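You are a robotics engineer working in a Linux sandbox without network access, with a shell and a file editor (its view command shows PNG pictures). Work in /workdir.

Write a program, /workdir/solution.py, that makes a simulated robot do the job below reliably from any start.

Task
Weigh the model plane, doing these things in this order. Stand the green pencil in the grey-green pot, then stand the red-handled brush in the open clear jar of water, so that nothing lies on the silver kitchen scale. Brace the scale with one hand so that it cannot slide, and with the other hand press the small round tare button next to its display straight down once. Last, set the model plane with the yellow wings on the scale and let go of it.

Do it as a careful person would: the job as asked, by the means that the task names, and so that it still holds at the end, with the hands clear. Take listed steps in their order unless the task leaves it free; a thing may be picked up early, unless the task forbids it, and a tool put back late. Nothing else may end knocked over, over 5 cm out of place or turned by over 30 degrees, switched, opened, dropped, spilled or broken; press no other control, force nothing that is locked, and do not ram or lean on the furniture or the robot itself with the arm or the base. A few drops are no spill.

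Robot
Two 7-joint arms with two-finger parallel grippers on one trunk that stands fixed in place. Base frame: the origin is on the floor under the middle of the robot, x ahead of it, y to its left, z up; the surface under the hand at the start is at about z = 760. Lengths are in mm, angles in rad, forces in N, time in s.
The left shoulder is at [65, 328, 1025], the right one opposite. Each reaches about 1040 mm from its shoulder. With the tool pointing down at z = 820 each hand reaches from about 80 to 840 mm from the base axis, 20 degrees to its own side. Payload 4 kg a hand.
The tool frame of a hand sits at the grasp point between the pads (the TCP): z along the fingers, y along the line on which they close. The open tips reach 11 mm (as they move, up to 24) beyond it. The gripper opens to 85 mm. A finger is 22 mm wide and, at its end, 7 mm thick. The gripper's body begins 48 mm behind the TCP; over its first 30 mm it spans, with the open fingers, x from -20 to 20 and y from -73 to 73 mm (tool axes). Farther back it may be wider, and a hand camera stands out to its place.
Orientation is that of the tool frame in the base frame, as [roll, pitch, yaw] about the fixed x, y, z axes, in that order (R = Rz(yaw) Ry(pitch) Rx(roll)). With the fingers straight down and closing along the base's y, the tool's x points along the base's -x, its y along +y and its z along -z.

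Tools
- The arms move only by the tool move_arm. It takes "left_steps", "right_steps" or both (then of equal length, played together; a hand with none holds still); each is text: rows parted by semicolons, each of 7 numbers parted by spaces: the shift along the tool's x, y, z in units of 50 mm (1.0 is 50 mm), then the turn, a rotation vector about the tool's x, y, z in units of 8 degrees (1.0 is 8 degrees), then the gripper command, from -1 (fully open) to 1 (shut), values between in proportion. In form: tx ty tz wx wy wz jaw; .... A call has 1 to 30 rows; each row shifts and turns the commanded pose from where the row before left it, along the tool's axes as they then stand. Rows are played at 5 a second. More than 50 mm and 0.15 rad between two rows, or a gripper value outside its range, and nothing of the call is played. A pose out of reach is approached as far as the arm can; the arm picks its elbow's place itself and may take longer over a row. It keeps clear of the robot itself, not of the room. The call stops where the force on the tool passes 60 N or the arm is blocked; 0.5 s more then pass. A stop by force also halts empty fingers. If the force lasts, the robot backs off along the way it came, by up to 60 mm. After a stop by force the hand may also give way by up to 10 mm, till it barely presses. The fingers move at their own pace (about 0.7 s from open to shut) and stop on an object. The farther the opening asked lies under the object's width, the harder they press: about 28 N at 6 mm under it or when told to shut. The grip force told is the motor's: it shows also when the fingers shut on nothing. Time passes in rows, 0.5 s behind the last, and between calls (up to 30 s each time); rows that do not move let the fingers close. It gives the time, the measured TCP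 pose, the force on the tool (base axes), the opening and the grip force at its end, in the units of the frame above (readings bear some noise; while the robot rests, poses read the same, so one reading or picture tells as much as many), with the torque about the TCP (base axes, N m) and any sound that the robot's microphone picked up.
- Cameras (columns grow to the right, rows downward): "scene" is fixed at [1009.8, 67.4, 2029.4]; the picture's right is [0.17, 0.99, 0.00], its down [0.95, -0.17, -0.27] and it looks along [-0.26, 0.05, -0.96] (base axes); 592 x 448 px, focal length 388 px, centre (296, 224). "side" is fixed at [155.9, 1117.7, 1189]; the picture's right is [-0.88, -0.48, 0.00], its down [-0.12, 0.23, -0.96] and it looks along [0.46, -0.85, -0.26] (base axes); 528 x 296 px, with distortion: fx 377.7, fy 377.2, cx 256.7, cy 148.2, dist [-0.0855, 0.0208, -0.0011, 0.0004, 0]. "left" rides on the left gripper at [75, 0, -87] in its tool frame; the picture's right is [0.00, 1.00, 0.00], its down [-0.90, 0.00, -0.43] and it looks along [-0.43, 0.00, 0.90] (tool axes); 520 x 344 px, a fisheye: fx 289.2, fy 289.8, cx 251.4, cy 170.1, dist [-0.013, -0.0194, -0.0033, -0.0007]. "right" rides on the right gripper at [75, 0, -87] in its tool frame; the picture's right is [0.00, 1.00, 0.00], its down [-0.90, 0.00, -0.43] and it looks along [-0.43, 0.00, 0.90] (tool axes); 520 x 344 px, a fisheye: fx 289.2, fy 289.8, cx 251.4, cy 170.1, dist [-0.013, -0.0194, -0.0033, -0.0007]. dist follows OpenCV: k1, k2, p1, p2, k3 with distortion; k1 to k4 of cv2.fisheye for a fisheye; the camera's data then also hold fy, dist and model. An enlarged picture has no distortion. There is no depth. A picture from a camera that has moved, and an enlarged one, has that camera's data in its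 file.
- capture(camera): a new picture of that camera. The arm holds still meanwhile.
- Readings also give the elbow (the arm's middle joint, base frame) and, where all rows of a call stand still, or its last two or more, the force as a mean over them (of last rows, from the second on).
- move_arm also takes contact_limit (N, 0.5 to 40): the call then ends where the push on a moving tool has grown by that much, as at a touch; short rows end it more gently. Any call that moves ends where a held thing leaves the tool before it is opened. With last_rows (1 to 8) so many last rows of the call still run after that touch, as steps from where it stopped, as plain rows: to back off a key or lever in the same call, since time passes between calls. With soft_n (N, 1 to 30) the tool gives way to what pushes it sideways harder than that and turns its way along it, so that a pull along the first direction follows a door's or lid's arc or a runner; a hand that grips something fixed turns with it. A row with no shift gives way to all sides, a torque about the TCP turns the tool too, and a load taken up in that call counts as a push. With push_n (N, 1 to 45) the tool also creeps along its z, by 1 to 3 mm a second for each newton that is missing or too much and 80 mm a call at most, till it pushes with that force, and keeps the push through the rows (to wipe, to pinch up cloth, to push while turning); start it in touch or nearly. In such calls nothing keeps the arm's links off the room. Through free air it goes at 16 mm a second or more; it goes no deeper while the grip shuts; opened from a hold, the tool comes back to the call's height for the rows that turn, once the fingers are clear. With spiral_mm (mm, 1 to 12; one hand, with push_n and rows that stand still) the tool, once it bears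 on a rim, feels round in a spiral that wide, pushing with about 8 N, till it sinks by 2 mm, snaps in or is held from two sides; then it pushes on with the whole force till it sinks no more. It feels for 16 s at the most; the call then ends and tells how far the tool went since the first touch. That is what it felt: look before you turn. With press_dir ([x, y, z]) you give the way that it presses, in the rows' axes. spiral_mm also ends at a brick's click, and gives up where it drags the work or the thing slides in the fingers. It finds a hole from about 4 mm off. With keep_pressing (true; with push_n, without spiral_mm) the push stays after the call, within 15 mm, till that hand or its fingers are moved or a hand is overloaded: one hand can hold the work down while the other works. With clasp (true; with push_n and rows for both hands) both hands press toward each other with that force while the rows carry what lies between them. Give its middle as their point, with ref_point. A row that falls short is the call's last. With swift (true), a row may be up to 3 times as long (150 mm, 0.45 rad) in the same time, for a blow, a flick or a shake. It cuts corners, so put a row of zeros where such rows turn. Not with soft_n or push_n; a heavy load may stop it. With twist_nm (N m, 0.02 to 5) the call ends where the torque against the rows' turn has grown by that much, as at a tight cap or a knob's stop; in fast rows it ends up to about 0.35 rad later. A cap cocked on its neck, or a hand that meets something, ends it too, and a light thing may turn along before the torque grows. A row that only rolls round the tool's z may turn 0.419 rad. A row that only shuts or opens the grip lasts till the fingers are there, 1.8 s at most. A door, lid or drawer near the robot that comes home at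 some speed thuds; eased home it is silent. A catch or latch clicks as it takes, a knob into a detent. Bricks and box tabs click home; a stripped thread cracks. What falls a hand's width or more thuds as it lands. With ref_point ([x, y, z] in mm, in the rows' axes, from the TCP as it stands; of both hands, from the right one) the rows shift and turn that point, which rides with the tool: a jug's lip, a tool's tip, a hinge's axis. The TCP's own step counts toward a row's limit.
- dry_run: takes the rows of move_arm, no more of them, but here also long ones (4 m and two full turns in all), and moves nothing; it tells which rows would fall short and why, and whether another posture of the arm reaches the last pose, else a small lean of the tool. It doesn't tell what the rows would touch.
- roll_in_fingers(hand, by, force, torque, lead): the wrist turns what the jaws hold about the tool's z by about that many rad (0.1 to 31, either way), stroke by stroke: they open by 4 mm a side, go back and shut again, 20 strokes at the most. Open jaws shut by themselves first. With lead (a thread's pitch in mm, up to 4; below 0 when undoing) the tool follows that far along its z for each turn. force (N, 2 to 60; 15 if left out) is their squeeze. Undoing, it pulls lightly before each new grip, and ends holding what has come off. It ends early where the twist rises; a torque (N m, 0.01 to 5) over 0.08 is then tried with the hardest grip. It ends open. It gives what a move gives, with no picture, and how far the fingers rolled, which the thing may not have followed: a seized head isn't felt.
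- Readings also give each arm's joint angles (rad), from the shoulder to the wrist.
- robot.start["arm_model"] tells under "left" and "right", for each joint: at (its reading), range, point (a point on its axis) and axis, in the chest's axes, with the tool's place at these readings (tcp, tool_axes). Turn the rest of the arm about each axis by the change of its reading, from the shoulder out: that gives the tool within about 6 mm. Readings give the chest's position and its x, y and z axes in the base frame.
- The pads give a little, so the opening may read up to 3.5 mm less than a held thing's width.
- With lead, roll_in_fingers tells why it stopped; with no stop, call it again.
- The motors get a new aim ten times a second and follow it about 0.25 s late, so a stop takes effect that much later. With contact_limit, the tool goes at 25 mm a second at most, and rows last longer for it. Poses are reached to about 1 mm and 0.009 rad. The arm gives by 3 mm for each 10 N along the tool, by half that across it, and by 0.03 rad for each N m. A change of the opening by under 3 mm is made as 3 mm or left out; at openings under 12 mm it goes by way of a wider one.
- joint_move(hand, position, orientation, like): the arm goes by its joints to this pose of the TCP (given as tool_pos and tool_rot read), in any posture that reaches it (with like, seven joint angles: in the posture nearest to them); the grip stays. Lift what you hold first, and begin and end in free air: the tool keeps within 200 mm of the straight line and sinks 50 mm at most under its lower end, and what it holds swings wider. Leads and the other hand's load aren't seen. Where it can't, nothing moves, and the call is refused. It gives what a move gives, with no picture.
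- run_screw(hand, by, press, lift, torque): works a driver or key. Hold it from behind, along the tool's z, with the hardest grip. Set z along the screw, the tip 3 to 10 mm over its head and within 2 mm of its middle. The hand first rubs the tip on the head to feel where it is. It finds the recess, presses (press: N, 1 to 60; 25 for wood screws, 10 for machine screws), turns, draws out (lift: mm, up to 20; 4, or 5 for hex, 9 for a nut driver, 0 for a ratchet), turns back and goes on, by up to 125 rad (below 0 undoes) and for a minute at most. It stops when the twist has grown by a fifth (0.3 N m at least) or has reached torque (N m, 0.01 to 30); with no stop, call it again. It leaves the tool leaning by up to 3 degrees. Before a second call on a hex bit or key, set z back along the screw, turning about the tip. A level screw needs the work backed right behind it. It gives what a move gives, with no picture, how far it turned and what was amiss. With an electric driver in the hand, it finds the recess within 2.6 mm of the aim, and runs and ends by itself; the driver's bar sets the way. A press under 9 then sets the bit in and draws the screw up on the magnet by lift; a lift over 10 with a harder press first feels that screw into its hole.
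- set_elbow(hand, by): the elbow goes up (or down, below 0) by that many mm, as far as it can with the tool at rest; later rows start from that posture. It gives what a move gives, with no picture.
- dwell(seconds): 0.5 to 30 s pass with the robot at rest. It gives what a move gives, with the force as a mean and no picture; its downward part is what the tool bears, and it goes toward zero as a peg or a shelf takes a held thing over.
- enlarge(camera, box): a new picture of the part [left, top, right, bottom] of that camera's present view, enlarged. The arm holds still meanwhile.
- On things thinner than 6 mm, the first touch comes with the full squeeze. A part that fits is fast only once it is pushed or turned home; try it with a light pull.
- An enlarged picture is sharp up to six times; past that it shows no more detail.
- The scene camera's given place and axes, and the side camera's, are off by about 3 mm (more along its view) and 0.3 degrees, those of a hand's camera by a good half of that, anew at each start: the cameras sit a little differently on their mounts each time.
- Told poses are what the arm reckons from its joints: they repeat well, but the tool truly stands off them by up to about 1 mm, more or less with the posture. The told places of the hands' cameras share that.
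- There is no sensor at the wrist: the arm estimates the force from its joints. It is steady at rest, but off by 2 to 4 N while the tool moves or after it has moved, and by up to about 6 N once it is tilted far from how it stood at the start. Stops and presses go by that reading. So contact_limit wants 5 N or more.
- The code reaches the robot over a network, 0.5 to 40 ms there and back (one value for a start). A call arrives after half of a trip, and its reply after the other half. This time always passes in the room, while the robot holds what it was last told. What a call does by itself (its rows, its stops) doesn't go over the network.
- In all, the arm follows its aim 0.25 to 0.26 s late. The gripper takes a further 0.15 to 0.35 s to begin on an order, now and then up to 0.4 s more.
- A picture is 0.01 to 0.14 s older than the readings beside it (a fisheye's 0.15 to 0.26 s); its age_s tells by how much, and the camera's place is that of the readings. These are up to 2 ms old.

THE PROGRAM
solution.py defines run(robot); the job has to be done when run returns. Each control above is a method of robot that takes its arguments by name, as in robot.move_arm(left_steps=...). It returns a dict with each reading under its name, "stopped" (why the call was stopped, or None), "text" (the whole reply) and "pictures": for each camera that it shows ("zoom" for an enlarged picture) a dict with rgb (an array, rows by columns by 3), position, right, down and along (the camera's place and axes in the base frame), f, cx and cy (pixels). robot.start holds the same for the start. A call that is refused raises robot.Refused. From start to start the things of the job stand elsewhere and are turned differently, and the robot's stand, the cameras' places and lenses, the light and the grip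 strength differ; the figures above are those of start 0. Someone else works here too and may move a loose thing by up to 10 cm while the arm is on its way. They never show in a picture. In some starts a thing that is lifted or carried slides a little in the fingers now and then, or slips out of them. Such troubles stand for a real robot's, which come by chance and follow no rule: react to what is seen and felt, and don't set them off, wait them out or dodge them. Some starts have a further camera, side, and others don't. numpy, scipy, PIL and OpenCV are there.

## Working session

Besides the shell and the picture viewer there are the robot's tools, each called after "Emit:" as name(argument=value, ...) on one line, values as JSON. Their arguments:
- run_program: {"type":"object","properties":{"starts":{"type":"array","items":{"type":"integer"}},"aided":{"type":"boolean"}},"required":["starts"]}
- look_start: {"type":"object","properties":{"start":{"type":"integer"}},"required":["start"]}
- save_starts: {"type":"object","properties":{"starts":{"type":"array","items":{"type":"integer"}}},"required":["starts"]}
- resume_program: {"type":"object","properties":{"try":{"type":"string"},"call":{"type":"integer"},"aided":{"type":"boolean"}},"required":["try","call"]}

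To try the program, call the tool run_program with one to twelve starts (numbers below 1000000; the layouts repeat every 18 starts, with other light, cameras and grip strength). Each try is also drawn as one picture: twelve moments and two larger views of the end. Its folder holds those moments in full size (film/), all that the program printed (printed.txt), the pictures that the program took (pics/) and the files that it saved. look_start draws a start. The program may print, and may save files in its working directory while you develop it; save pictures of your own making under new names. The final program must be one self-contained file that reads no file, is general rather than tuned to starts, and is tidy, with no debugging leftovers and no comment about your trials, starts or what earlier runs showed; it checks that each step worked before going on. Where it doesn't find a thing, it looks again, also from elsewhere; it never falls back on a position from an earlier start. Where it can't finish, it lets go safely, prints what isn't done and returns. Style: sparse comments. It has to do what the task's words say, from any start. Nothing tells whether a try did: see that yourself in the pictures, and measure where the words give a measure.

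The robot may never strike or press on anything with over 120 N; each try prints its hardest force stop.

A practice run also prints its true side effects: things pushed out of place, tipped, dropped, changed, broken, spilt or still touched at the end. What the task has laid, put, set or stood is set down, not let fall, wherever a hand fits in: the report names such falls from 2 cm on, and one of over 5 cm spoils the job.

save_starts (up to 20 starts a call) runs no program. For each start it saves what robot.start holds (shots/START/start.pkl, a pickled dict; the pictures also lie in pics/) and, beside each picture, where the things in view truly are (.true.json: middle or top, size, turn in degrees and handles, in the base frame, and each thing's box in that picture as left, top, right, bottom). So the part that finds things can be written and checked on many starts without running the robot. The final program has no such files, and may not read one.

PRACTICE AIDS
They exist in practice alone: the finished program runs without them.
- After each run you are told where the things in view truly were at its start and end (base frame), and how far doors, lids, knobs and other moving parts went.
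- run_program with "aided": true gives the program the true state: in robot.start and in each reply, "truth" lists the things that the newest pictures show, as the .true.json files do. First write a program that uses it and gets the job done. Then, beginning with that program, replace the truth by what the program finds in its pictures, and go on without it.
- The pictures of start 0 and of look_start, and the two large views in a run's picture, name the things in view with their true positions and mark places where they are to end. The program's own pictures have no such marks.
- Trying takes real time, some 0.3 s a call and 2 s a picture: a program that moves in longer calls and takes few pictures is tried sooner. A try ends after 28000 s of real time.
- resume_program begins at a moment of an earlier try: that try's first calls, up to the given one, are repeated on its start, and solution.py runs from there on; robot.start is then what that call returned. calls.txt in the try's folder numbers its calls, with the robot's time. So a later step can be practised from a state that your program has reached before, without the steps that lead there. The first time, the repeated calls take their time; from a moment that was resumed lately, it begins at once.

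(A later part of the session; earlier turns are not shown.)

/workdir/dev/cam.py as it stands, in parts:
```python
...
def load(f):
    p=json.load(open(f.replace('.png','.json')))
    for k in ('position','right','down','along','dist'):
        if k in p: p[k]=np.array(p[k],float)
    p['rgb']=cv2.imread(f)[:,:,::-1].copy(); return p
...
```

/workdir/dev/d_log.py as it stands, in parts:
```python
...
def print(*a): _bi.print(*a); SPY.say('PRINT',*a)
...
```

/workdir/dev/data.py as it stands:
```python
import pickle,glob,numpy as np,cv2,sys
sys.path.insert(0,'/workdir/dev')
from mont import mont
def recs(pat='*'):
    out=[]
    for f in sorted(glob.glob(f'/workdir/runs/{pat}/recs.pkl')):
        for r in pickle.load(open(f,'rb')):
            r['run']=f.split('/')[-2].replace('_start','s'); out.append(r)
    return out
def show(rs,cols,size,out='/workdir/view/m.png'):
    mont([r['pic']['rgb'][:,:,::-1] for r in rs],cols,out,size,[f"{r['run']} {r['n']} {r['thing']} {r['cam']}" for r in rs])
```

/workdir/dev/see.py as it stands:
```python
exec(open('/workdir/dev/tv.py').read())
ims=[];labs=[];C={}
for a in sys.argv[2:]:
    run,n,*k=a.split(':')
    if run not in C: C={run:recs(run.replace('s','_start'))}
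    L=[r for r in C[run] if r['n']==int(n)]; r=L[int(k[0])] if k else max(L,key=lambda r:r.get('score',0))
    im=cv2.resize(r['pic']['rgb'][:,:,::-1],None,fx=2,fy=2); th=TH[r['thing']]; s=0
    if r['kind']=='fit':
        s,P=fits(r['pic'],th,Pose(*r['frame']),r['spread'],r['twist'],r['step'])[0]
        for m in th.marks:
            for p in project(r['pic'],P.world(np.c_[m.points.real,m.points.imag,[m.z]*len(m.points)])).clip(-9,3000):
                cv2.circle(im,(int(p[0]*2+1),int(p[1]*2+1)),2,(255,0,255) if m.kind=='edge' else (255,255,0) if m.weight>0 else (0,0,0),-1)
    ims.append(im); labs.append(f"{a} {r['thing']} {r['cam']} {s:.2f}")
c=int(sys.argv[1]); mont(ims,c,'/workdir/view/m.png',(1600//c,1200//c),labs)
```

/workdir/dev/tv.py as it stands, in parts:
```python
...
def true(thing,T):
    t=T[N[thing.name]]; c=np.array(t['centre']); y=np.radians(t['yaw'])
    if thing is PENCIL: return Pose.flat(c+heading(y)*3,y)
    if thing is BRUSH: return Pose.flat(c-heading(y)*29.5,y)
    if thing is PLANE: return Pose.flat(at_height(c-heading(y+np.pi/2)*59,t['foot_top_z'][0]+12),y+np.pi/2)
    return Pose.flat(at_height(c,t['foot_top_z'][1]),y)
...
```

Emit:
run_program(starts=[0,8,11,13,14,15], aided=true)

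```text
start 0: the program ran to its end; ended at 257 s after 158 calls; force stops 0; side effects: none; picture: runs/012_start0/film.png
truly, at the start (base frame, mm): pencil middle [419.0, 213.0, 782.0], turned -63.0 degrees; brush pot middle [364.0, -4.0, 815.0], turned 45.0 degrees; model stand middle [1178.0, 428.0, 789.0], turned 66.0 degrees; dope brush middle [475.0, 248.0, 783.0], turned -63.0 degrees; rinsing jar middle [523.0, -120.0, 804.0], turned 104.0 degrees; kitchen scale middle [430.0, 219.0, 769.0], turned -63.0 degrees; kitchen scale tare button middle [387.0, 142.0, 779.0], slid to -0.0 (shut 0.0, open 2.0); model plane middle [804.0, 362.0, 793.0], turned -58.0 degrees; wing frame middle [680.0, -70.0, 762.0], turned -86.0 degrees; tissue scrap middle [655.0, 209.0, 780.0], its own corners [[628.0, 196.0, 793.0], [680.0, 213.0, 801.0], [679.0, 227.0, 768.0], [629.0, 211.0, 761.0]], 41% lying open
truly, at the end (base frame, mm): pencil middle [354.0, -20.0, 846.0], turned 62.0 degrees; brush pot middle [364.0, -4.0, 815.0], turned 45.0 degrees; model stand middle [1178.0, 428.0, 789.0], turned 66.0 degrees; dope brush middle [518.0, -140.0, 846.0], turned 74.0 degrees; rinsing jar middle [523.0, -120.0, 804.0], turned 104.0 degrees; kitchen scale middle [430.0, 219.0, 769.0], turned -63.0 degrees; kitchen scale tare button middle [387.0, 142.0, 779.0], slid to -0.0 (shut 0.0, open 2.0); model plane middle [452.0, 261.0, 811.0], turned -13.0 degrees
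truly, parts that move: kitchen scale tare button slides from 0 (shut) to 2 (open) mm: -0 at the start, -0 to 2 on the way, -0 at the end; water mister trigger turns from 0 (shut) to 20 (open) degrees: -0 at the start, -0 to -0 on the way, -0 at the end; dial turns from 0 (shut) to 355 (open) degrees: 0 at the start, 0 to 0 on the way, 0 at the end
Done: the plane lies on the tared scale.

start 8: the program ran to its end; ended at 288 s after 172 calls; force stops 0; side effects: none; picture: runs/012_start8/film.png
truly, at the start (base frame, mm): pencil middle [429.0, -70.0, 782.0], turned -73.0 degrees; brush pot middle [427.0, -266.0, 815.0], turned 13.0 degrees; model stand middle [1183.0, 122.0, 789.0], turned 70.0 degrees; dope brush middle [489.0, -46.0, 783.0], turned -73.0 degrees; rinsing jar middle [499.0, -437.0, 804.0], turned -123.0 degrees; kitchen scale middle [440.0, -66.0, 769.0], turned -73.0 degrees; kitchen scale tare button middle [384.0, -134.0, 779.0], slid to -0.0 (shut 0.0, open 2.0); model plane middle [804.0, 262.0, 793.0], turned -58.0 degrees; tissue scrap middle [655.0, 109.0, 780.0], its own corners [[628.0, 96.0, 793.0], [680.0, 113.0, 801.0], [679.0, 127.0, 768.0], [629.0, 111.0, 761.0]], 41% lying open; wheel on a stick middle [657.0, 108.0, 776.0], turned 17.0 degrees
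truly, at the end (base frame, mm): pencil middle [422.0, -277.0, 841.0], turned 73.0 degrees; brush pot middle [427.0, -266.0, 815.0], turned 13.0 degrees; model stand middle [1183.0, 122.0, 789.0], turned 70.0 degrees; dope brush middle [500.0, -457.0, 847.0], turned 90.0 degrees; rinsing jar middle [499.0, -437.0, 804.0], turned -123.0 degrees; kitchen scale middle [440.0, -66.0, 769.0], turned -73.0 degrees; kitchen scale tare button middle [384.0, -134.0, 779.0], slid to -0.0 (shut 0.0, open 2.0); model plane middle [456.0, -29.0, 811.0], turned -12.0 degrees
truly, parts that move: kitchen scale tare button slides from 0 (shut) to 2 (open) mm: -0 at the start, -0 to 2 on the way, -0 at the end; dial turns from 0 (shut) to 355 (open) degrees: 0 at the start, 0 to 0 on the way, 0 at the end
Done: the plane lies on the tared scale.

start 11: the program ran to its end; ended at 299 s after 189 calls; force stops 0; side effects: paste brush was pushed out of place; picture: runs/012_start11/film.png
truly, at the start (base frame, mm): pencil middle [480.0, 264.0, 782.0], turned -64.0 degrees; brush pot middle [597.0, -120.0, 815.0], turned -92.0 degrees; model stand middle [1177.0, 390.0, 789.0], turned -82.0 degrees; dope brush middle [537.0, 296.0, 783.0], turned -64.0 degrees; rinsing jar middle [443.0, -150.0, 804.0], turned 57.0 degrees; kitchen scale middle [491.0, 269.0, 769.0], turned -64.0 degrees; kitchen scale tare button middle [445.0, 193.0, 779.0], slid to -0.0 (shut 0.0, open 2.0); model plane middle [854.0, 312.0, 793.0], turned -58.0 degrees
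truly, at the end (base frame, mm): pencil middle [609.0, -118.0, 841.0], turned -175.0 degrees; brush pot middle [597.0, -120.0, 815.0], turned -92.0 degrees; model stand middle [1177.0, 390.0, 789.0], turned -82.0 degrees; dope brush middle [439.0, -170.0, 846.0], turned 74.0 degrees; rinsing jar middle [443.0, -150.0, 804.0], turned 57.0 degrees; kitchen scale middle [491.0, 269.0, 769.0], turned -64.0 degrees; kitchen scale tare button middle [445.0, 193.0, 779.0], slid to -0.0 (shut 0.0, open 2.0); model plane middle [509.0, 303.0, 811.0], turned -1.0 degrees
truly, parts that move: kitchen scale tare button slides from 0 (shut) to 2 (open) mm: -0 at the start, -0 to 2 on the way, -0 at the end; dial turns from 0 (shut) to 355 (open) degrees: 0 at the start, 0 to 0 on the way, 0 at the end; water mister trigger turns from 0 (shut) to 20 (open) degrees: -0 at the start, -0 to -0 on the way, -0 at the end
Setback: the brush does not keep still.
Done: the plane lies on the tared scale.

start 13: the program ran to its end; ended at 253 s after 175 calls; force stops 0; side effects: none; picture: runs/012_start13/film.png
truly, at the start (base frame, mm): pencil middle [431.0, 78.0, 782.0], turned -102.0 degrees; brush pot middle [393.0, -182.0, 815.0], turned -73.0 degrees; model stand middle [1211.0, 235.0, 789.0], turned -151.0 degrees; dope brush middle [496.0, 69.0, 783.0], turned -102.0 degrees; rinsing jar middle [459.0, -455.0, 804.0], turned 175.0 degrees; kitchen scale middle [443.0, 76.0, 769.0], turned -102.0 degrees; kitchen scale tare button middle [361.0, 44.0, 779.0], slid to -0.0 (shut 0.0, open 2.0); model plane middle [854.0, 262.0, 793.0], turned -58.0 degrees; wing frame middle [730.0, -170.0, 762.0], turned -86.0 degrees
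truly, at the end (base frame, mm): pencil middle [385.0, -190.0, 841.0], turned 40.0 degrees; brush pot middle [393.0, -182.0, 815.0], turned -73.0 degrees; model stand middle [1211.0, 235.0, 789.0], turned -151.0 degrees; dope brush middle [460.0, -476.0, 846.0], turned 90.0 degrees; rinsing jar middle [459.0, -455.0, 804.0], turned 175.0 degrees; kitchen scale middle [443.0, 76.0, 769.0], turned -102.0 degrees; kitchen scale tare button middle [361.0, 44.0, 779.0], slid to -0.0 (shut 0.0, open 2.0); model plane middle [481.0, 93.0, 811.0], turned -46.0 degrees
truly, parts that move: kitchen scale tare button slides from 0 (shut) to 2 (open) mm: -0 at the start, -0 to 2 on the way, -0 at the end; water mister trigger turns from 0 (shut) to 20 (open) degrees: -0 at the start, -0 to -0 on the way, -0 at the end
Done: the plane lies on the tared scale.

start 14: the program ran to its end; ended at 250 s after 165 calls; force stops 0; side effects: paste brush was pushed out of place; picture: runs/012_start14/film.png
truly, at the start (base frame, mm): pencil middle [399.0, 265.0, 782.0], turned -64.0 degrees; brush pot middle [291.0, -296.0, 815.0], turned -58.0 degrees; model stand middle [1174.0, 382.0, 789.0], turned -161.0 degrees; dope brush middle [455.0, 298.0, 783.0], turned -64.0 degrees; rinsing jar middle [484.0, -350.0, 804.0], turned -4.0 degrees; kitchen scale middle [410.0, 270.0, 769.0], turned -64.0 degrees; kitchen scale tare button middle [365.0, 194.0, 779.0], slid to -0.0 (shut 0.0, open 2.0); model plane middle [754.0, 362.0, 793.0], turned -58.0 degrees; wing frame middle [630.0, -70.0, 762.0], turned -86.0 degrees
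truly, at the end (base frame, mm): pencil middle [282.0, -304.0, 841.0], turned 49.0 degrees; brush pot middle [291.0, -296.0, 815.0], turned -58.0 degrees; model stand middle [1174.0, 382.0, 789.0], turned -161.0 degrees; dope brush middle [480.0, -370.0, 847.0], turned 75.0 degrees; rinsing jar middle [484.0, -350.0, 804.0], turned -4.0 degrees; kitchen scale middle [410.0, 270.0, 769.0], turned -64.0 degrees; kitchen scale tare button middle [366.0, 194.0, 779.0], slid to -0.0 (shut 0.0, open 2.0); model plane middle [411.0, 307.0, 811.0], turned 21.0 degrees
truly, parts that move: kitchen scale tare button slides from 0 (shut) to 2 (open) mm: -0 at the start, -0 to 2 on the way, -0 at the end; water mister trigger turns from 0 (shut) to 20 (open) degrees: -0 at the start, -0 to -0 on the way, -0 at the end; dial turns from 0 (shut) to 355 (open) degrees: 0 at the start, 0 to 0 on the way, 0 at the end
Done: the plane lies on the tared scale.

start 15: the program ran to its end; ended at 254 s after 169 calls; force stops 0; side effects: none; picture: runs/012_start15/film.png
truly, at the start (base frame, mm): pencil middle [381.0, 141.0, 782.0], turned -98.0 degrees; brush pot middle [442.0, -434.0, 815.0], turned 22.0 degrees; model stand middle [1157.0, 373.0, 789.0], turned -34.0 degrees; dope brush middle [446.0, 137.0, 783.0], turned -98.0 degrees; rinsing jar middle [464.0, -300.0, 804.0], turned -147.0 degrees; kitchen scale middle [393.0, 139.0, 769.0], turned -98.0 degrees; kitchen scale tare button middle [313.0, 101.0, 779.0], slid to -0.0 (shut 0.0, open 2.0); model plane middle [754.0, 262.0, 793.0], turned -58.0 degrees; tissue scrap middle [605.0, 109.0, 780.0], its own corners [[578.0, 96.0, 793.0], [630.0, 113.0, 801.0], [629.0, 127.0, 768.0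], [579.0, 111.0, 761.0]], 41% lying open; wheel on a stick middle [607.0, 108.0, 776.0], turned 17.0 degrees; wheel middle [606.0, 153.0, 761.0], turned -70.0 degrees; rudder middle [605.0, 298.0, 761.0], turned -88.0 degrees; tissue square middle [611.0, 289.0, 761.0], its own corners [[574.0, 332.0, 760.0], [575.0, 247.0, 760.0], [649.0, 250.0, 760.0], [646.0, 327.0, 760.0]], 100% lying open; tissue scrap middle [614.0, 146.0, 762.0], its own corners [[603.0, 182.0, 762.0], [574.0, 149.0, 761.0], [631.0, 112.0, 760.0], [650.0, 142.0, 761.0]], 100% lying open; paste glass middle [607.0, 399.0, 788.0], turned -90.0 degrees; wing frame middle [630.0, -169.0, 762.0], turned -86.0 degrees
truly, at the end (base frame, mm): pencil middle [444.0, -447.0, 842.0], turned 88.0 degrees; brush pot middle [442.0, -434.0, 815.0], turned 22.0 degrees; model stand middle [1157.0, 373.0, 789.0], turned -34.0 degrees; dope brush middle [460.0, -320.0, 846.0], turned 75.0 degrees; rinsing jar middle [464.0, -300.0, 804.0], turned -147.0 degrees; kitchen scale middle [393.0, 139.0, 769.0], turned -98.0 degrees; kitchen scale tare button middle [313.0, 101.0, 779.0], slid to -0.0 (shut 0.0, open 2.0); model plane middle [431.0, 155.0, 811.0], turned -59.0 degrees
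truly, parts that move: kitchen scale tare button slides from 0 (shut) to 2 (open) mm: -0 at the start, -0 to 2 on the way, -0 at the end; water mister trigger turns from 0 (shut) to 20 (open) degrees: -0 at the start, -0 to -0 on the way, -0 at the end; dial turns from 0 (shut) to 355 (open) degrees: 0 at the start, 0 to 0 on the way, 0 at the end
Done: the plane lies on the tared scale.
```

```bash
cd /workdir && for s in 0 8 11 13 14 15; do echo == $s; grep -E "BAD|PRINT|REFUSED|paste|real" runs/012_start$s/log.txt; done; ls runs/012_start11 runs/012_start11/film; python - <<'E'
import json,glob
for s in (11,14,0,8,13,15):
    T={}
    for f in glob.glob(f'shots/{s}/pics/*.true.json'):
        for t in json.load(open(f))['things']: T[t['name']]=t
    print(s,[ (n,T[n]['centre'],T[n].get('size'),T[n].get('yaw'),T[n].get('tilt'),T[n].get('foot_top_z')) for n in T if 'paste' in n or 'plane' in n])
E
```

```text
== 0
    BAD brush left [8.0, -1.0, -0.0] -0.4
PRINT Done: the plane lies on the tared scale.
real 348 cpu 39
== 8
REFUSED joint_move {'hand': 'left', 'position': [419.18846288307304, -282.678453931313, 1092.3517377432227], 'orientati it found no way there; nothing moved
PRINT Done: the plane lies on the tared scale.
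real 374 cpu 57
== 11
    BAD brush left [11.0, -1.0, -0.0] -2.1
    BAD brush left [11.0, -1.0, -0.0] -2.1
PRINT Setback: the brush does not keep still.
PRINT Done: the plane lies on the tared scale.
real 403 cpu 47
== 13
REFUSED joint_move {'hand': 'left', 'position': [375.7740783676626, -201.78243425117228, 1097.9416053252367], 'orientat it found no way there; nothing moved
PRINT Done: the plane lies on the tared scale.
real 357 cpu 43
== 14
PRINT Done: the plane lies on the tared scale.
real 364 cpu 38
== 15
PRINT Done: the plane lies on the tared scale.
real 342 cpu 43
runs/012_start11:
calls.txt
film
film.png
log.txt
pics
printed.txt
recs.pkl
solution.py

runs/012_start11/film:
00_0s.png
01_14s.png
02_20s.png
03_49s.png
04_68s.png
05_93s.png
06_113s.png
07_141s.png
08_182s.png
09_228s.png
10_264s.png
11_299s.png
11 [('model plane', [854.0, 312.0, 793.0], [337.0, 225.0, 66.0], -58.0, 0, [760.0, 826.0])]
14 [('model plane', [754.0, 362.0, 793.0], [337.0, 225.0, 66.0], -58.0, 0, [760.0, 826.0])]
0 [('model plane', [804.0, 362.0, 793.0], [337.0, 225.0, 66.0], -58.0, 0, [760.0, 826.0])]
8 [('model plane', [804.0, 262.0, 793.0], [337.0, 225.0, 66.0], -58.0, 0, [760.0, 826.0])]
13 [('model plane', [854.0, 262.0, 793.0], [337.0, 225.0, 66.0], -58.0, 0, [760.0, 826.0])]
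15 [('model plane', [754.0, 262.0, 793.0], [337.0, 225.0, 66.0], -58.0, 0, [760.0, 826.0]), ('paste glass', [607.0, 399.0, 788.0], [53.0, 52.0, 56.0], -90.0, 0, [760.0, 816.0])]
```

View /workdir/runs/012_start14/film.png

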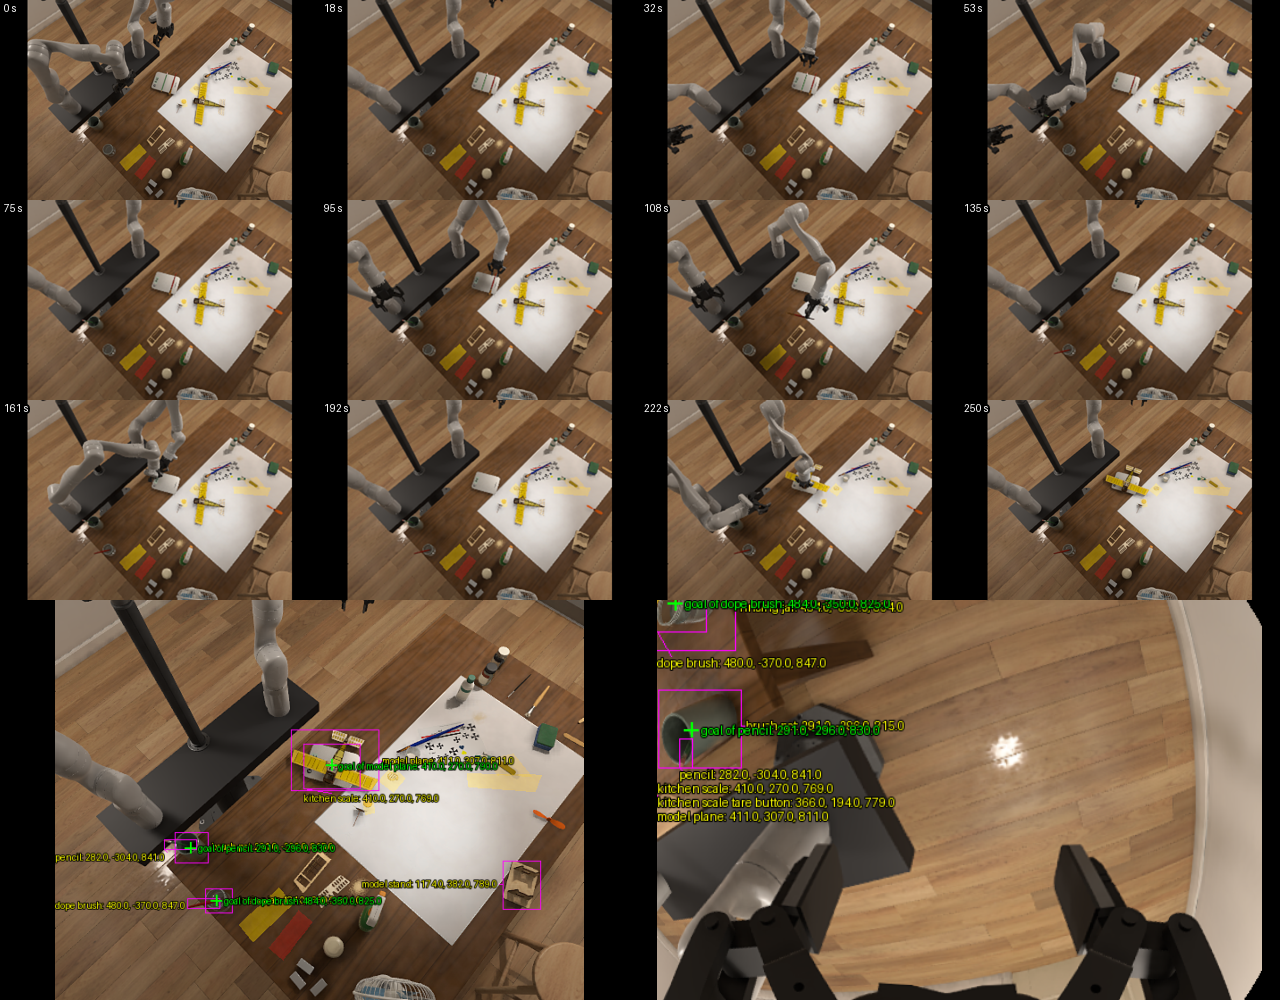

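```bash
cd /workdir && tail -62 runs/012_start14/log.txt | cut -c1-200; ls runs/012_start14/pics | tail -30; cat dev/mont.py dev/tv.py
```

```text
    fit plane 10 [0.68] [702.0, 339.0, 772.0]
    fit plane 10 [0.52] [703.0, 339.0, 772.0]
    err plane scene [2.0, 8.0, 0.0] -0.6
131 enlarge scene [225, 125, 392, 252]
132 192.3 move_arm left  [152.7, 653.2, 1094.1] F [-1.7, -1.4, 0.8] op 62.4 0.1   
133 194.2 move_arm right  [152.4, -652.6, 1094.5] F [-1.1, 1.1, 0.2] op 84.6 0.1   
134 198.2 joint_move left  [668.6, 316.1, 911.9] F [-1.2, 3.3, -0.4] op 62.4 0.1 [0.1, 0.8, 0.0, 1.2, 0.1, 1.1, -0.6]  
135 208.2 joint_move right  [407.7, -90.4, 1079.3] F [0.1, -0.9, -1.1] op 84.6 0.0 [-0.1, 0.2, -0.1, 2.0, -1.0, 1.3, 2.1]  
136 capture left
    fit plane 18 [0.67] [703.0, 331.0, 772.0]
    err plane left [-1.0, 1.0, 0.0] -0.6
137 210.0 move_arm left  [669.0, 310.3, 841.7] F [-0.1, 1.3, -1.2] op 62.4 0.0   
138 capture left
    fit plane 18 [0.68] [702.0, 332.0, 772.0]
    err plane left [-1.0, 2.0, 0.0] -0.6
139 211.1 move_arm left  [668.9, 311.1, 832.4] F [-0.1, 0.8, 0.2] op 62.4 0.1   
140 213.2 move_arm left {'contact_limit': 6} [668.7, 311.5, 801.8] F [-1.3, 1.3, 1.0] op 62.4 0.1   
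141 215.2 move_arm left  [668.7, 311.5, 802.0] F [-1.3, 1.4, 1.0] op 36.7 23.4   
142 216.3 move_arm left  [674.2, 302.6, 810.3] F [0.5, 3.1, -0.3] op 36.7 23.6   
      truth model plane [759.0, 353.0, 801.0] -59.0 0
143 217.6 move_arm left  [673.6, 302.9, 871.9] F [-0.5, 0.7, -0.9] op 36.7 23.1   
      truth model plane [758.0, 353.0, 863.0] -59.0 0
144 enlarge right [169, 32, 331, 194]
    fit scale 18 [0.75] [410.0, 267.0, 778.0]
    err scale right [2.0, -1.0, 0.0] 0.5
145 221.5 move_arm left  [447.1, 214.1, 875.0] F [1.2, 0.9, -0.2] op 36.7 23.6   
      truth model plane [411.0, 306.0, 867.0] 21.0 0
146 223.2 move_arm left  [446.7, 214.3, 844.6] F [0.5, 0.3, -0.6] op 36.7 23.1   
      truth model plane [410.0, 307.0, 836.0] 21.0 0
147 enlarge right [169, 34, 333, 199]
    fit scale 18 [0.58] [409.0, 267.0, 778.0]
    err scale right [2.0, -2.0, 0.0] 0.5
148 224.6 move_arm left  [446.7, 214.4, 842.6] F [-1.4, 1.6, 0.1] op 36.7 23.2   
149 225.7 move_arm left  [446.8, 214.2, 839.0] F [-1.3, 0.6, 0.9] op 36.7 23.5   
      truth model plane [411.0, 307.0, 831.0] 21.0 0
150 226.8 move_arm left  [446.6, 214.8, 836.9] F [-1.0, -0.7, 1.6] op 36.7 22.9   
      truth model plane [411.0, 307.0, 828.0] 21.0 0
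151 228.0 move_arm left  [446.6, 214.7, 834.9] F [0.8, 0.5, 0.3] op 36.7 23.3   
152 229.1 move_arm left  [446.5, 214.7, 832.0] F [0.9, -1.2, 1.0] op 36.7 23.5   
      truth model plane [411.0, 307.0, 823.0] 21.0 0
153 230.2 move_arm left  [446.6, 214.8, 829.9] F [0.9, -0.3, 1.1] op 36.7 23.6   
154 231.3 move_arm left  [446.8, 214.6, 827.1] F [1.2, -0.2, 0.2] op 36.7 22.9   
155 232.4 move_arm left  [446.8, 214.6, 824.3] F [0.5, 1.7, 1.3] op 36.7 23.6   
      truth model plane [411.0, 307.0, 816.0] 21.0 0
156 233.5 move_arm left  [446.5, 214.8, 821.9] F [1.3, 0.8, 1.3] op 36.7 23.2   
      truth model plane [411.0, 307.0, 813.0] 21.0 0
157 234.6 move_arm left  [446.4, 214.7, 820.0] F [-0.4, 0.7, 1.1] op 36.7 23.5   
158 235.7 move_arm left  [446.5, 214.7, 819.8] F [-1.5, 1.2, 7.5] op 36.7 23.7   
159 237.4 move_arm left  [446.6, 214.7, 819.9] F [-0.2, 0.4, 1.1] op 61.6 0.1   
160 239.2 move_arm left  [446.7, 215.4, 918.0] F [-2.0, -0.5, 0.1] op 61.6 0.0   
161 244.9 joint_move left  [152.6, 653.0, 1093.6] F [0.9, 0.4, 0.3] op 61.6 0.1 [-1.3, 0.1, 0.0, 1.6, -0.0, 1.5, -0.9]  
162 249.1 joint_move right  [152.4, -652.5, 1094.2] F [1.4, 1.9, 1.2] op 84.6 0.1 [-1.2, 0.1, 0.1, 1.6, -0.0, 1.5, 0.9]  
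163 enlarge scene [250, 145, 364, 231]
    fit scale 18 [0.56] [408.0, 276.0, 778.0]
    err scale scene [-6.0, 1.0, 0.0] -0.1
164 enlarge scene [220, 118, 395, 250]
    fit plane 70 [0.72, 0.21, 0.19] [429.0, 261.0, 790.0]
165 enlarge scene [232, 134, 390, 253]
    fit plane 10 [0.72] [429.0, 260.0, 790.0]
    fit plane 10 [0.52] [430.0, 260.0, 790.0]
PRINT Done: the plane lies on the tared scale.
real 364 cpu 38
148_zoom.json
148_zoom.png
149_zoom.json
149_zoom.png
150_zoom.json
150_zoom.png
151_zoom.json
151_zoom.png
152_zoom.json
152_zoom.png
153_zoom.json
153_zoom.png
154_zoom.json
154_zoom.png
155_zoom.json
155_zoom.png
162_left.json
162_left.png
164_left.json
164_left.png
170_zoom.json
170_zoom.png
174_zoom.json
174_zoom.png
192_zoom.json
192_zoom.png
193_zoom.json
193_zoom.png
194_zoom.json
194_zoom.png
import cv2,numpy as np,sys,glob
def mont(ims,cols,out,size=None,labels=None):
    size=size or (max(i.shape[1] for i in ims),max(i.shape[0] for i in ims))
    t=[]
    for k,i in enumerate(ims):
        if i.ndim==2: i=cv2.cvtColor(i,cv2.COLOR_GRAY2BGR)
        s=min(size[0]/i.shape[1],size[1]/i.shape[0])
        j=cv2.resize(i,(int(i.shape[1]*s),int(i.shape[0]*s)),interpolation=cv2.INTER_AREA if s<1 else cv2.INTER_CUBIC)
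        c=np.zeros((size[1],size[0],3),np.uint8); c[:j.shape[0],:j.shape[1]]=j
        if labels: cv2.putText(c,str(labels[k]),(3,14),0,.5,(0,0,0),3);cv2.putText(c,str(labels[k]),(3,14),0,.5,(0,255,255),1)
        t.append(c)
    while len(t)%cols: t.append(np.zeros_like(t[0]))
    cv2.imwrite(out,np.vstack([np.hstack(t[i:i+cols]) for i in range(0,len(t),cols)]))
if __name__=='__main__':
    fs=sys.argv[4:]
    mont([cv2.imread(f) for f in fs],int(sys.argv[2]),sys.argv[1],tuple(map(int,sys.argv[3].split('x'))) if 'x' in sys.argv[3] else None,[f.split('/')[1][-12:]+' '+f.split('/')[-1][:-4] for f in fs])
import sys,time,collections; sys.path.insert(0,'/workdir/dev')
from data import *
exec(open('/workdir/dev/a_motion.py').read()+open('/workdir/dev/b_vision.py').read())
N={'pencil':'pencil','brush':'dope brush','pot':'brush pot','jar':'rinsing jar','scale':'kitchen scale','plane':'model plane'}
TH={t.name:t for t in (PENCIL,BRUSH,POT,JAR,SCALE,PLANE)}
def true(thing,T):
    t=T[N[thing.name]]; c=np.array(t['centre']); y=np.radians(t['yaw'])
    if thing is PENCIL: return Pose.flat(c+heading(y)*3,y)
    if thing is BRUSH: return Pose.flat(c-heading(y)*29.5,y)
    if thing is PLANE: return Pose.flat(at_height(c-heading(y+np.pi/2)*59,t['foot_top_z'][0]+12),y+np.pi/2)
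    return Pose.flat(at_height(c,t['foot_top_z'][1]),y)
def err(thing,T,P):
    d=T.local(P.p)
    if isinstance(thing,Vessel): return np.r_[(P.p-T.p)[:2],0]
    return np.r_[d[:2],np.degrees(T.twist_to(P)[2])]
```

```bash
cd /workdir && R=runs/012_start14; python dev/mont.py view/m.png 2 800x600 $R/pics/154_zoom.png $R/pics/194_zoom.png $R/pics/162_left.png $R/pics/193_zoom.png; ls runs/012_start11/pics | tail -20 | grep png
```

```text
176_scene.png
177_zoom.png
178_zoom.png
185_left.png
187_left.png
194_zoom.png
197_zoom.png
215_zoom.png
216_zoom.png
217_zoom.png
```

View /workdir/view/m.png

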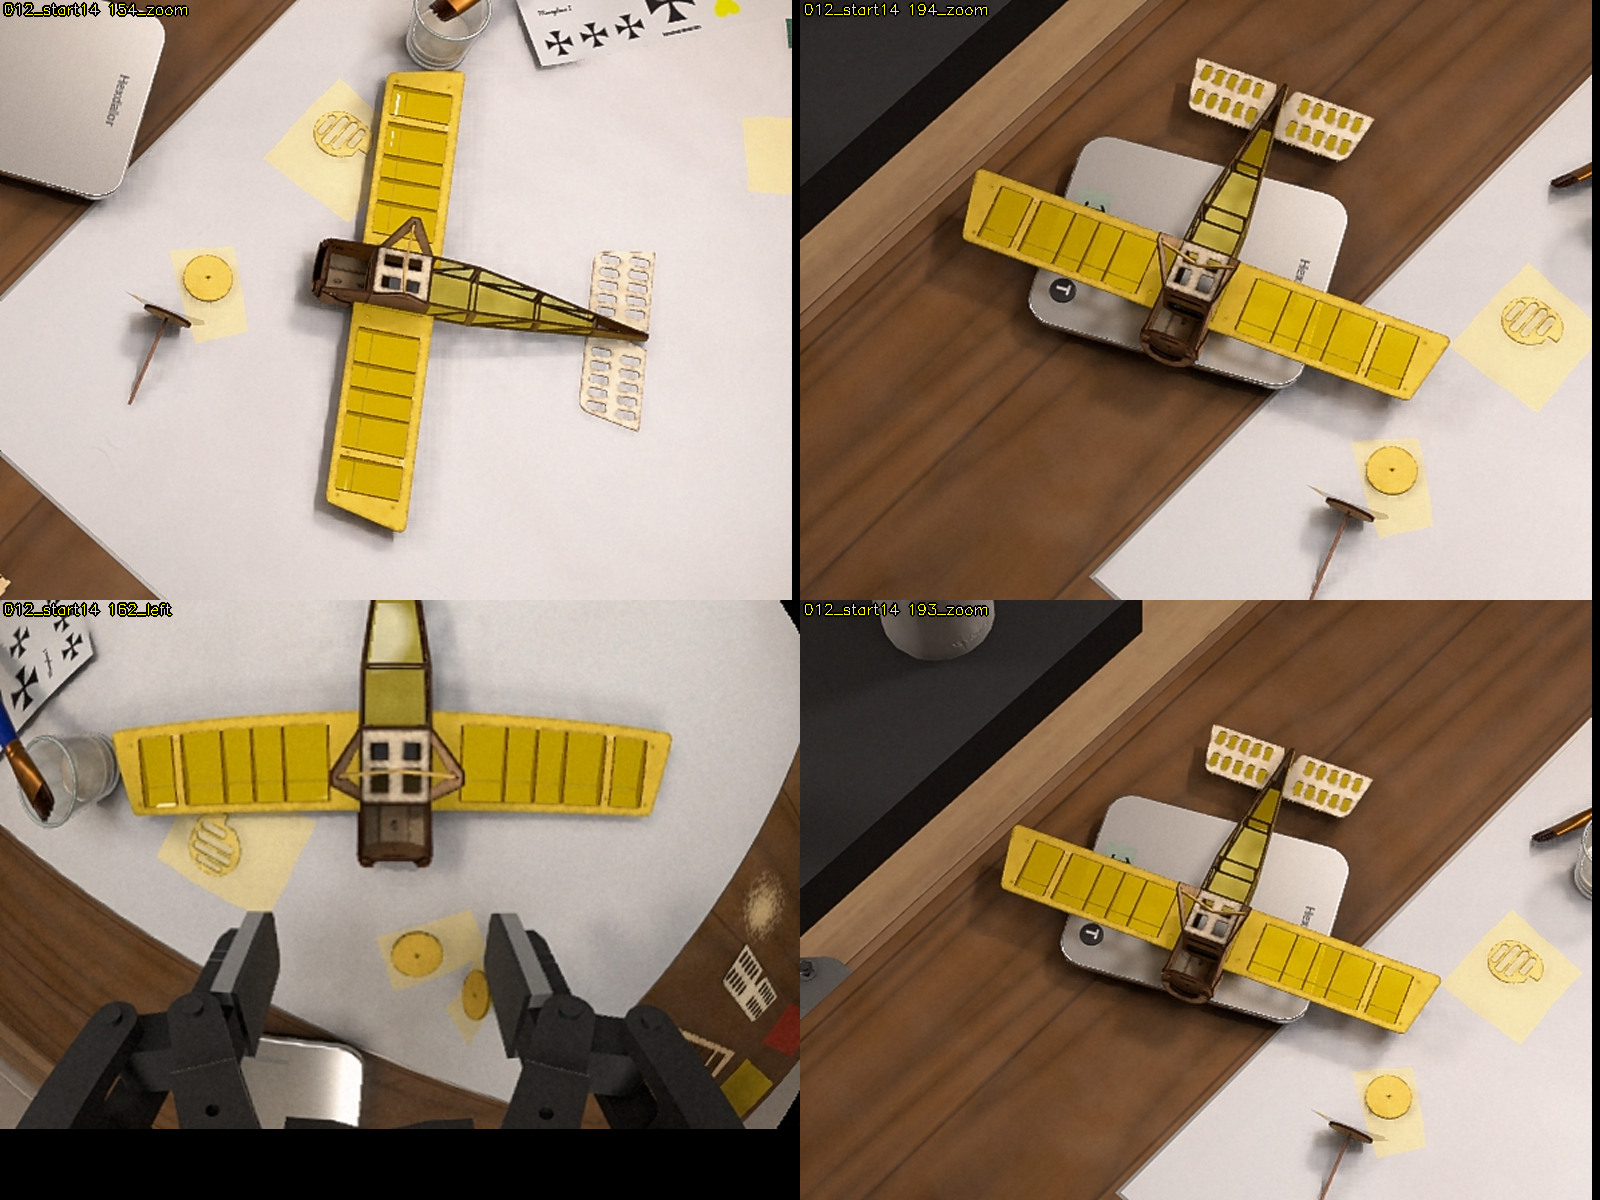

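```bash
cd /workdir && export OMP_NUM_THREADS=1 OPENBLAS_NUM_THREADS=1; grep -n -B12 -A3 "does not keep" runs/012_start11/log.txt | cut -c1-170; grep -B3 BAD runs/012_start0/log.txt | cut -c1-170; grep -E "inhand|lean|contact_limit|truth pencil" runs/012_start0/log.txt | cut -c1-170
```

```text
123-58 capture left
124-    fit brush 18 [0.78] [528.0, 312.0, 783.0]
125-    BAD brush left [11.0, -1.0, -0.0] -2.1
126-59 98.9 move_arm left  [517.5, 334.4, 849.9] F [0.0, 0.9, -0.7] op 29.9 0.1   
127-60 capture left
128-    fit brush 18 [0.76] [522.0, 323.0, 783.0]
129-    err brush left [-1.0, -2.0, -0.0] -0.8
130-61 100.0 move_arm left  [511.1, 344.3, 849.8] F [-0.6, -1.4, -0.6] op 29.9 0.1   
131-62 capture left
132-    fit brush 18 [0.77] [528.0, 313.0, 783.0]
133-    BAD brush left [11.0, -1.0, -0.0] -2.1
134-63 101.0 move_arm left  [517.4, 334.4, 849.5] F [-1.8, -0.8, -1.2] op 29.9 0.1   
135:PRINT Setback: the brush does not keep still.
136-64 102.0 move_arm left  [518.0, 334.3, 899.8] F [-0.3, 0.2, -1.1] op 29.9 0.1   
137-65 106.3 joint_move left  [152.7, 652.3, 1093.8] F [-1.0, -0.9, -0.9] op 29.9 0.1 [-1.2, 0.1, 0.1, 1.6, -0.0, 1.5, -0.1]  
138-66 113.5 joint_move right  [152.0, -653.0, 1093.9] F [0.1, -0.2, 0.4] op 85.1 0.1 [-1.2, 0.1, 0.1, 1.6, -0.0, 1.5, 1.0]  
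54 98.5 move_arm left  [451.2, 292.9, 849.2] F [1.5, 0.6, 1.7] op 30.1 0.1   
55 capture left
    fit brush 18 [0.77] [465.0, 267.0, 783.0]
    BAD brush left [8.0, -1.0, -0.0] -0.4
      truth pencil [421.0, 214.0, 883.0] -63.0 21
      truth pencil [351.0, -29.0, 1041.0] 59.0 74
      truth pencil [351.0, -27.0, 991.0] 60.0 74
    inhand pencil change [-0.0, -2.0] 0 err [0.0, 1.0, -2.0]
      truth pencil [352.0, -21.0, 935.0] 60.0 74
    inhand pencil change [1.0, -1.0] 0 err [2.0, 3.0, -2.0]
31 62.7 move_arm left {'contact_limit': 6} [360.3, -6.8, 910.4] F [-1.4, -0.1, 2.6] op 6.4 27.4   
      truth pencil [357.0, -12.0, 854.0] 60.0 74
      truth pencil [354.0, -20.0, 846.0] 62.0 69
    lean pencil [408.0, -13.0, 931.0]
    lean pencil [331.0, -51.0, 922.0]
    lean pencil [408.0, -13.0, 931.0]
    inhand brush change [4.0, -4.0] 1 err [2.0, 5.0, -9.0]
    inhand brush change [1.0, 1.0] 0 err [2.0, 4.0, -11.0]
69 124.1 move_arm left {'contact_limit': 6} [520.7, -128.2, 919.8] F [-0.4, 1.0, 0.7] op 8.8 27.8   
    lean brush [499.0, -194.0, 922.0]
    lean brush [499.0, -194.0, 922.0]
    lean pencil [331.0, -51.0, 922.0]
    lean brush [499.0, -194.0, 922.0]
    lean pencil [331.0, -51.0, 922.0]
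    lean brush [499.0, -194.0, 922.0]
133 220.1 move_arm left {'contact_limit': 6} [721.1, 311.6, 801.7] F [-1.1, 3.3, 0.7] op 62.4 0.1   
```

```bash
cd /workdir && export OMP_NUM_THREADS=1 OPENBLAS_NUM_THREADS=1; grep -B1 "lean pencil" runs/012_start0/log.txt | head -9 | cut -c1-150; cat dev/data.py; N=$(grep -B1 "lean pencil" runs/012_start0/log.txt | grep -oE "^[0-9]+" | head -4 | sed 's/^/012s0:/'); python dev/see.py 3 012s11:58 012s11:60 $N
```

```text
40 enlarge scene [189, 95, 288, 170]
    lean pencil [408.0, -13.0, 931.0]
41 enlarge scene [189, 95, 288, 170]
    lean pencil [331.0, -51.0, 922.0]
--
44 enlarge scene [189, 95, 288, 170]
    lean pencil [408.0, -13.0, 931.0]
--
82 enlarge scene [189, 95, 288, 170]
import pickle,glob,numpy as np,cv2,sys
sys.path.insert(0,'/workdir/dev')
from mont import mont
def recs(pat='*'):
    out=[]
    for f in sorted(glob.glob(f'/workdir/runs/{pat}/recs.pkl')):
        for r in pickle.load(open(f,'rb')):
            r['run']=f.split('/')[-2].replace('_start','s'); out.append(r)
    return out
def show(rs,cols,size,out='/workdir/view/m.png'):
    mont([r['pic']['rgb'][:,:,::-1] for r in rs],cols,out,size,[f"{r['run']} {r['n']} {r['thing']} {r['cam']}" for r in rs])
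```

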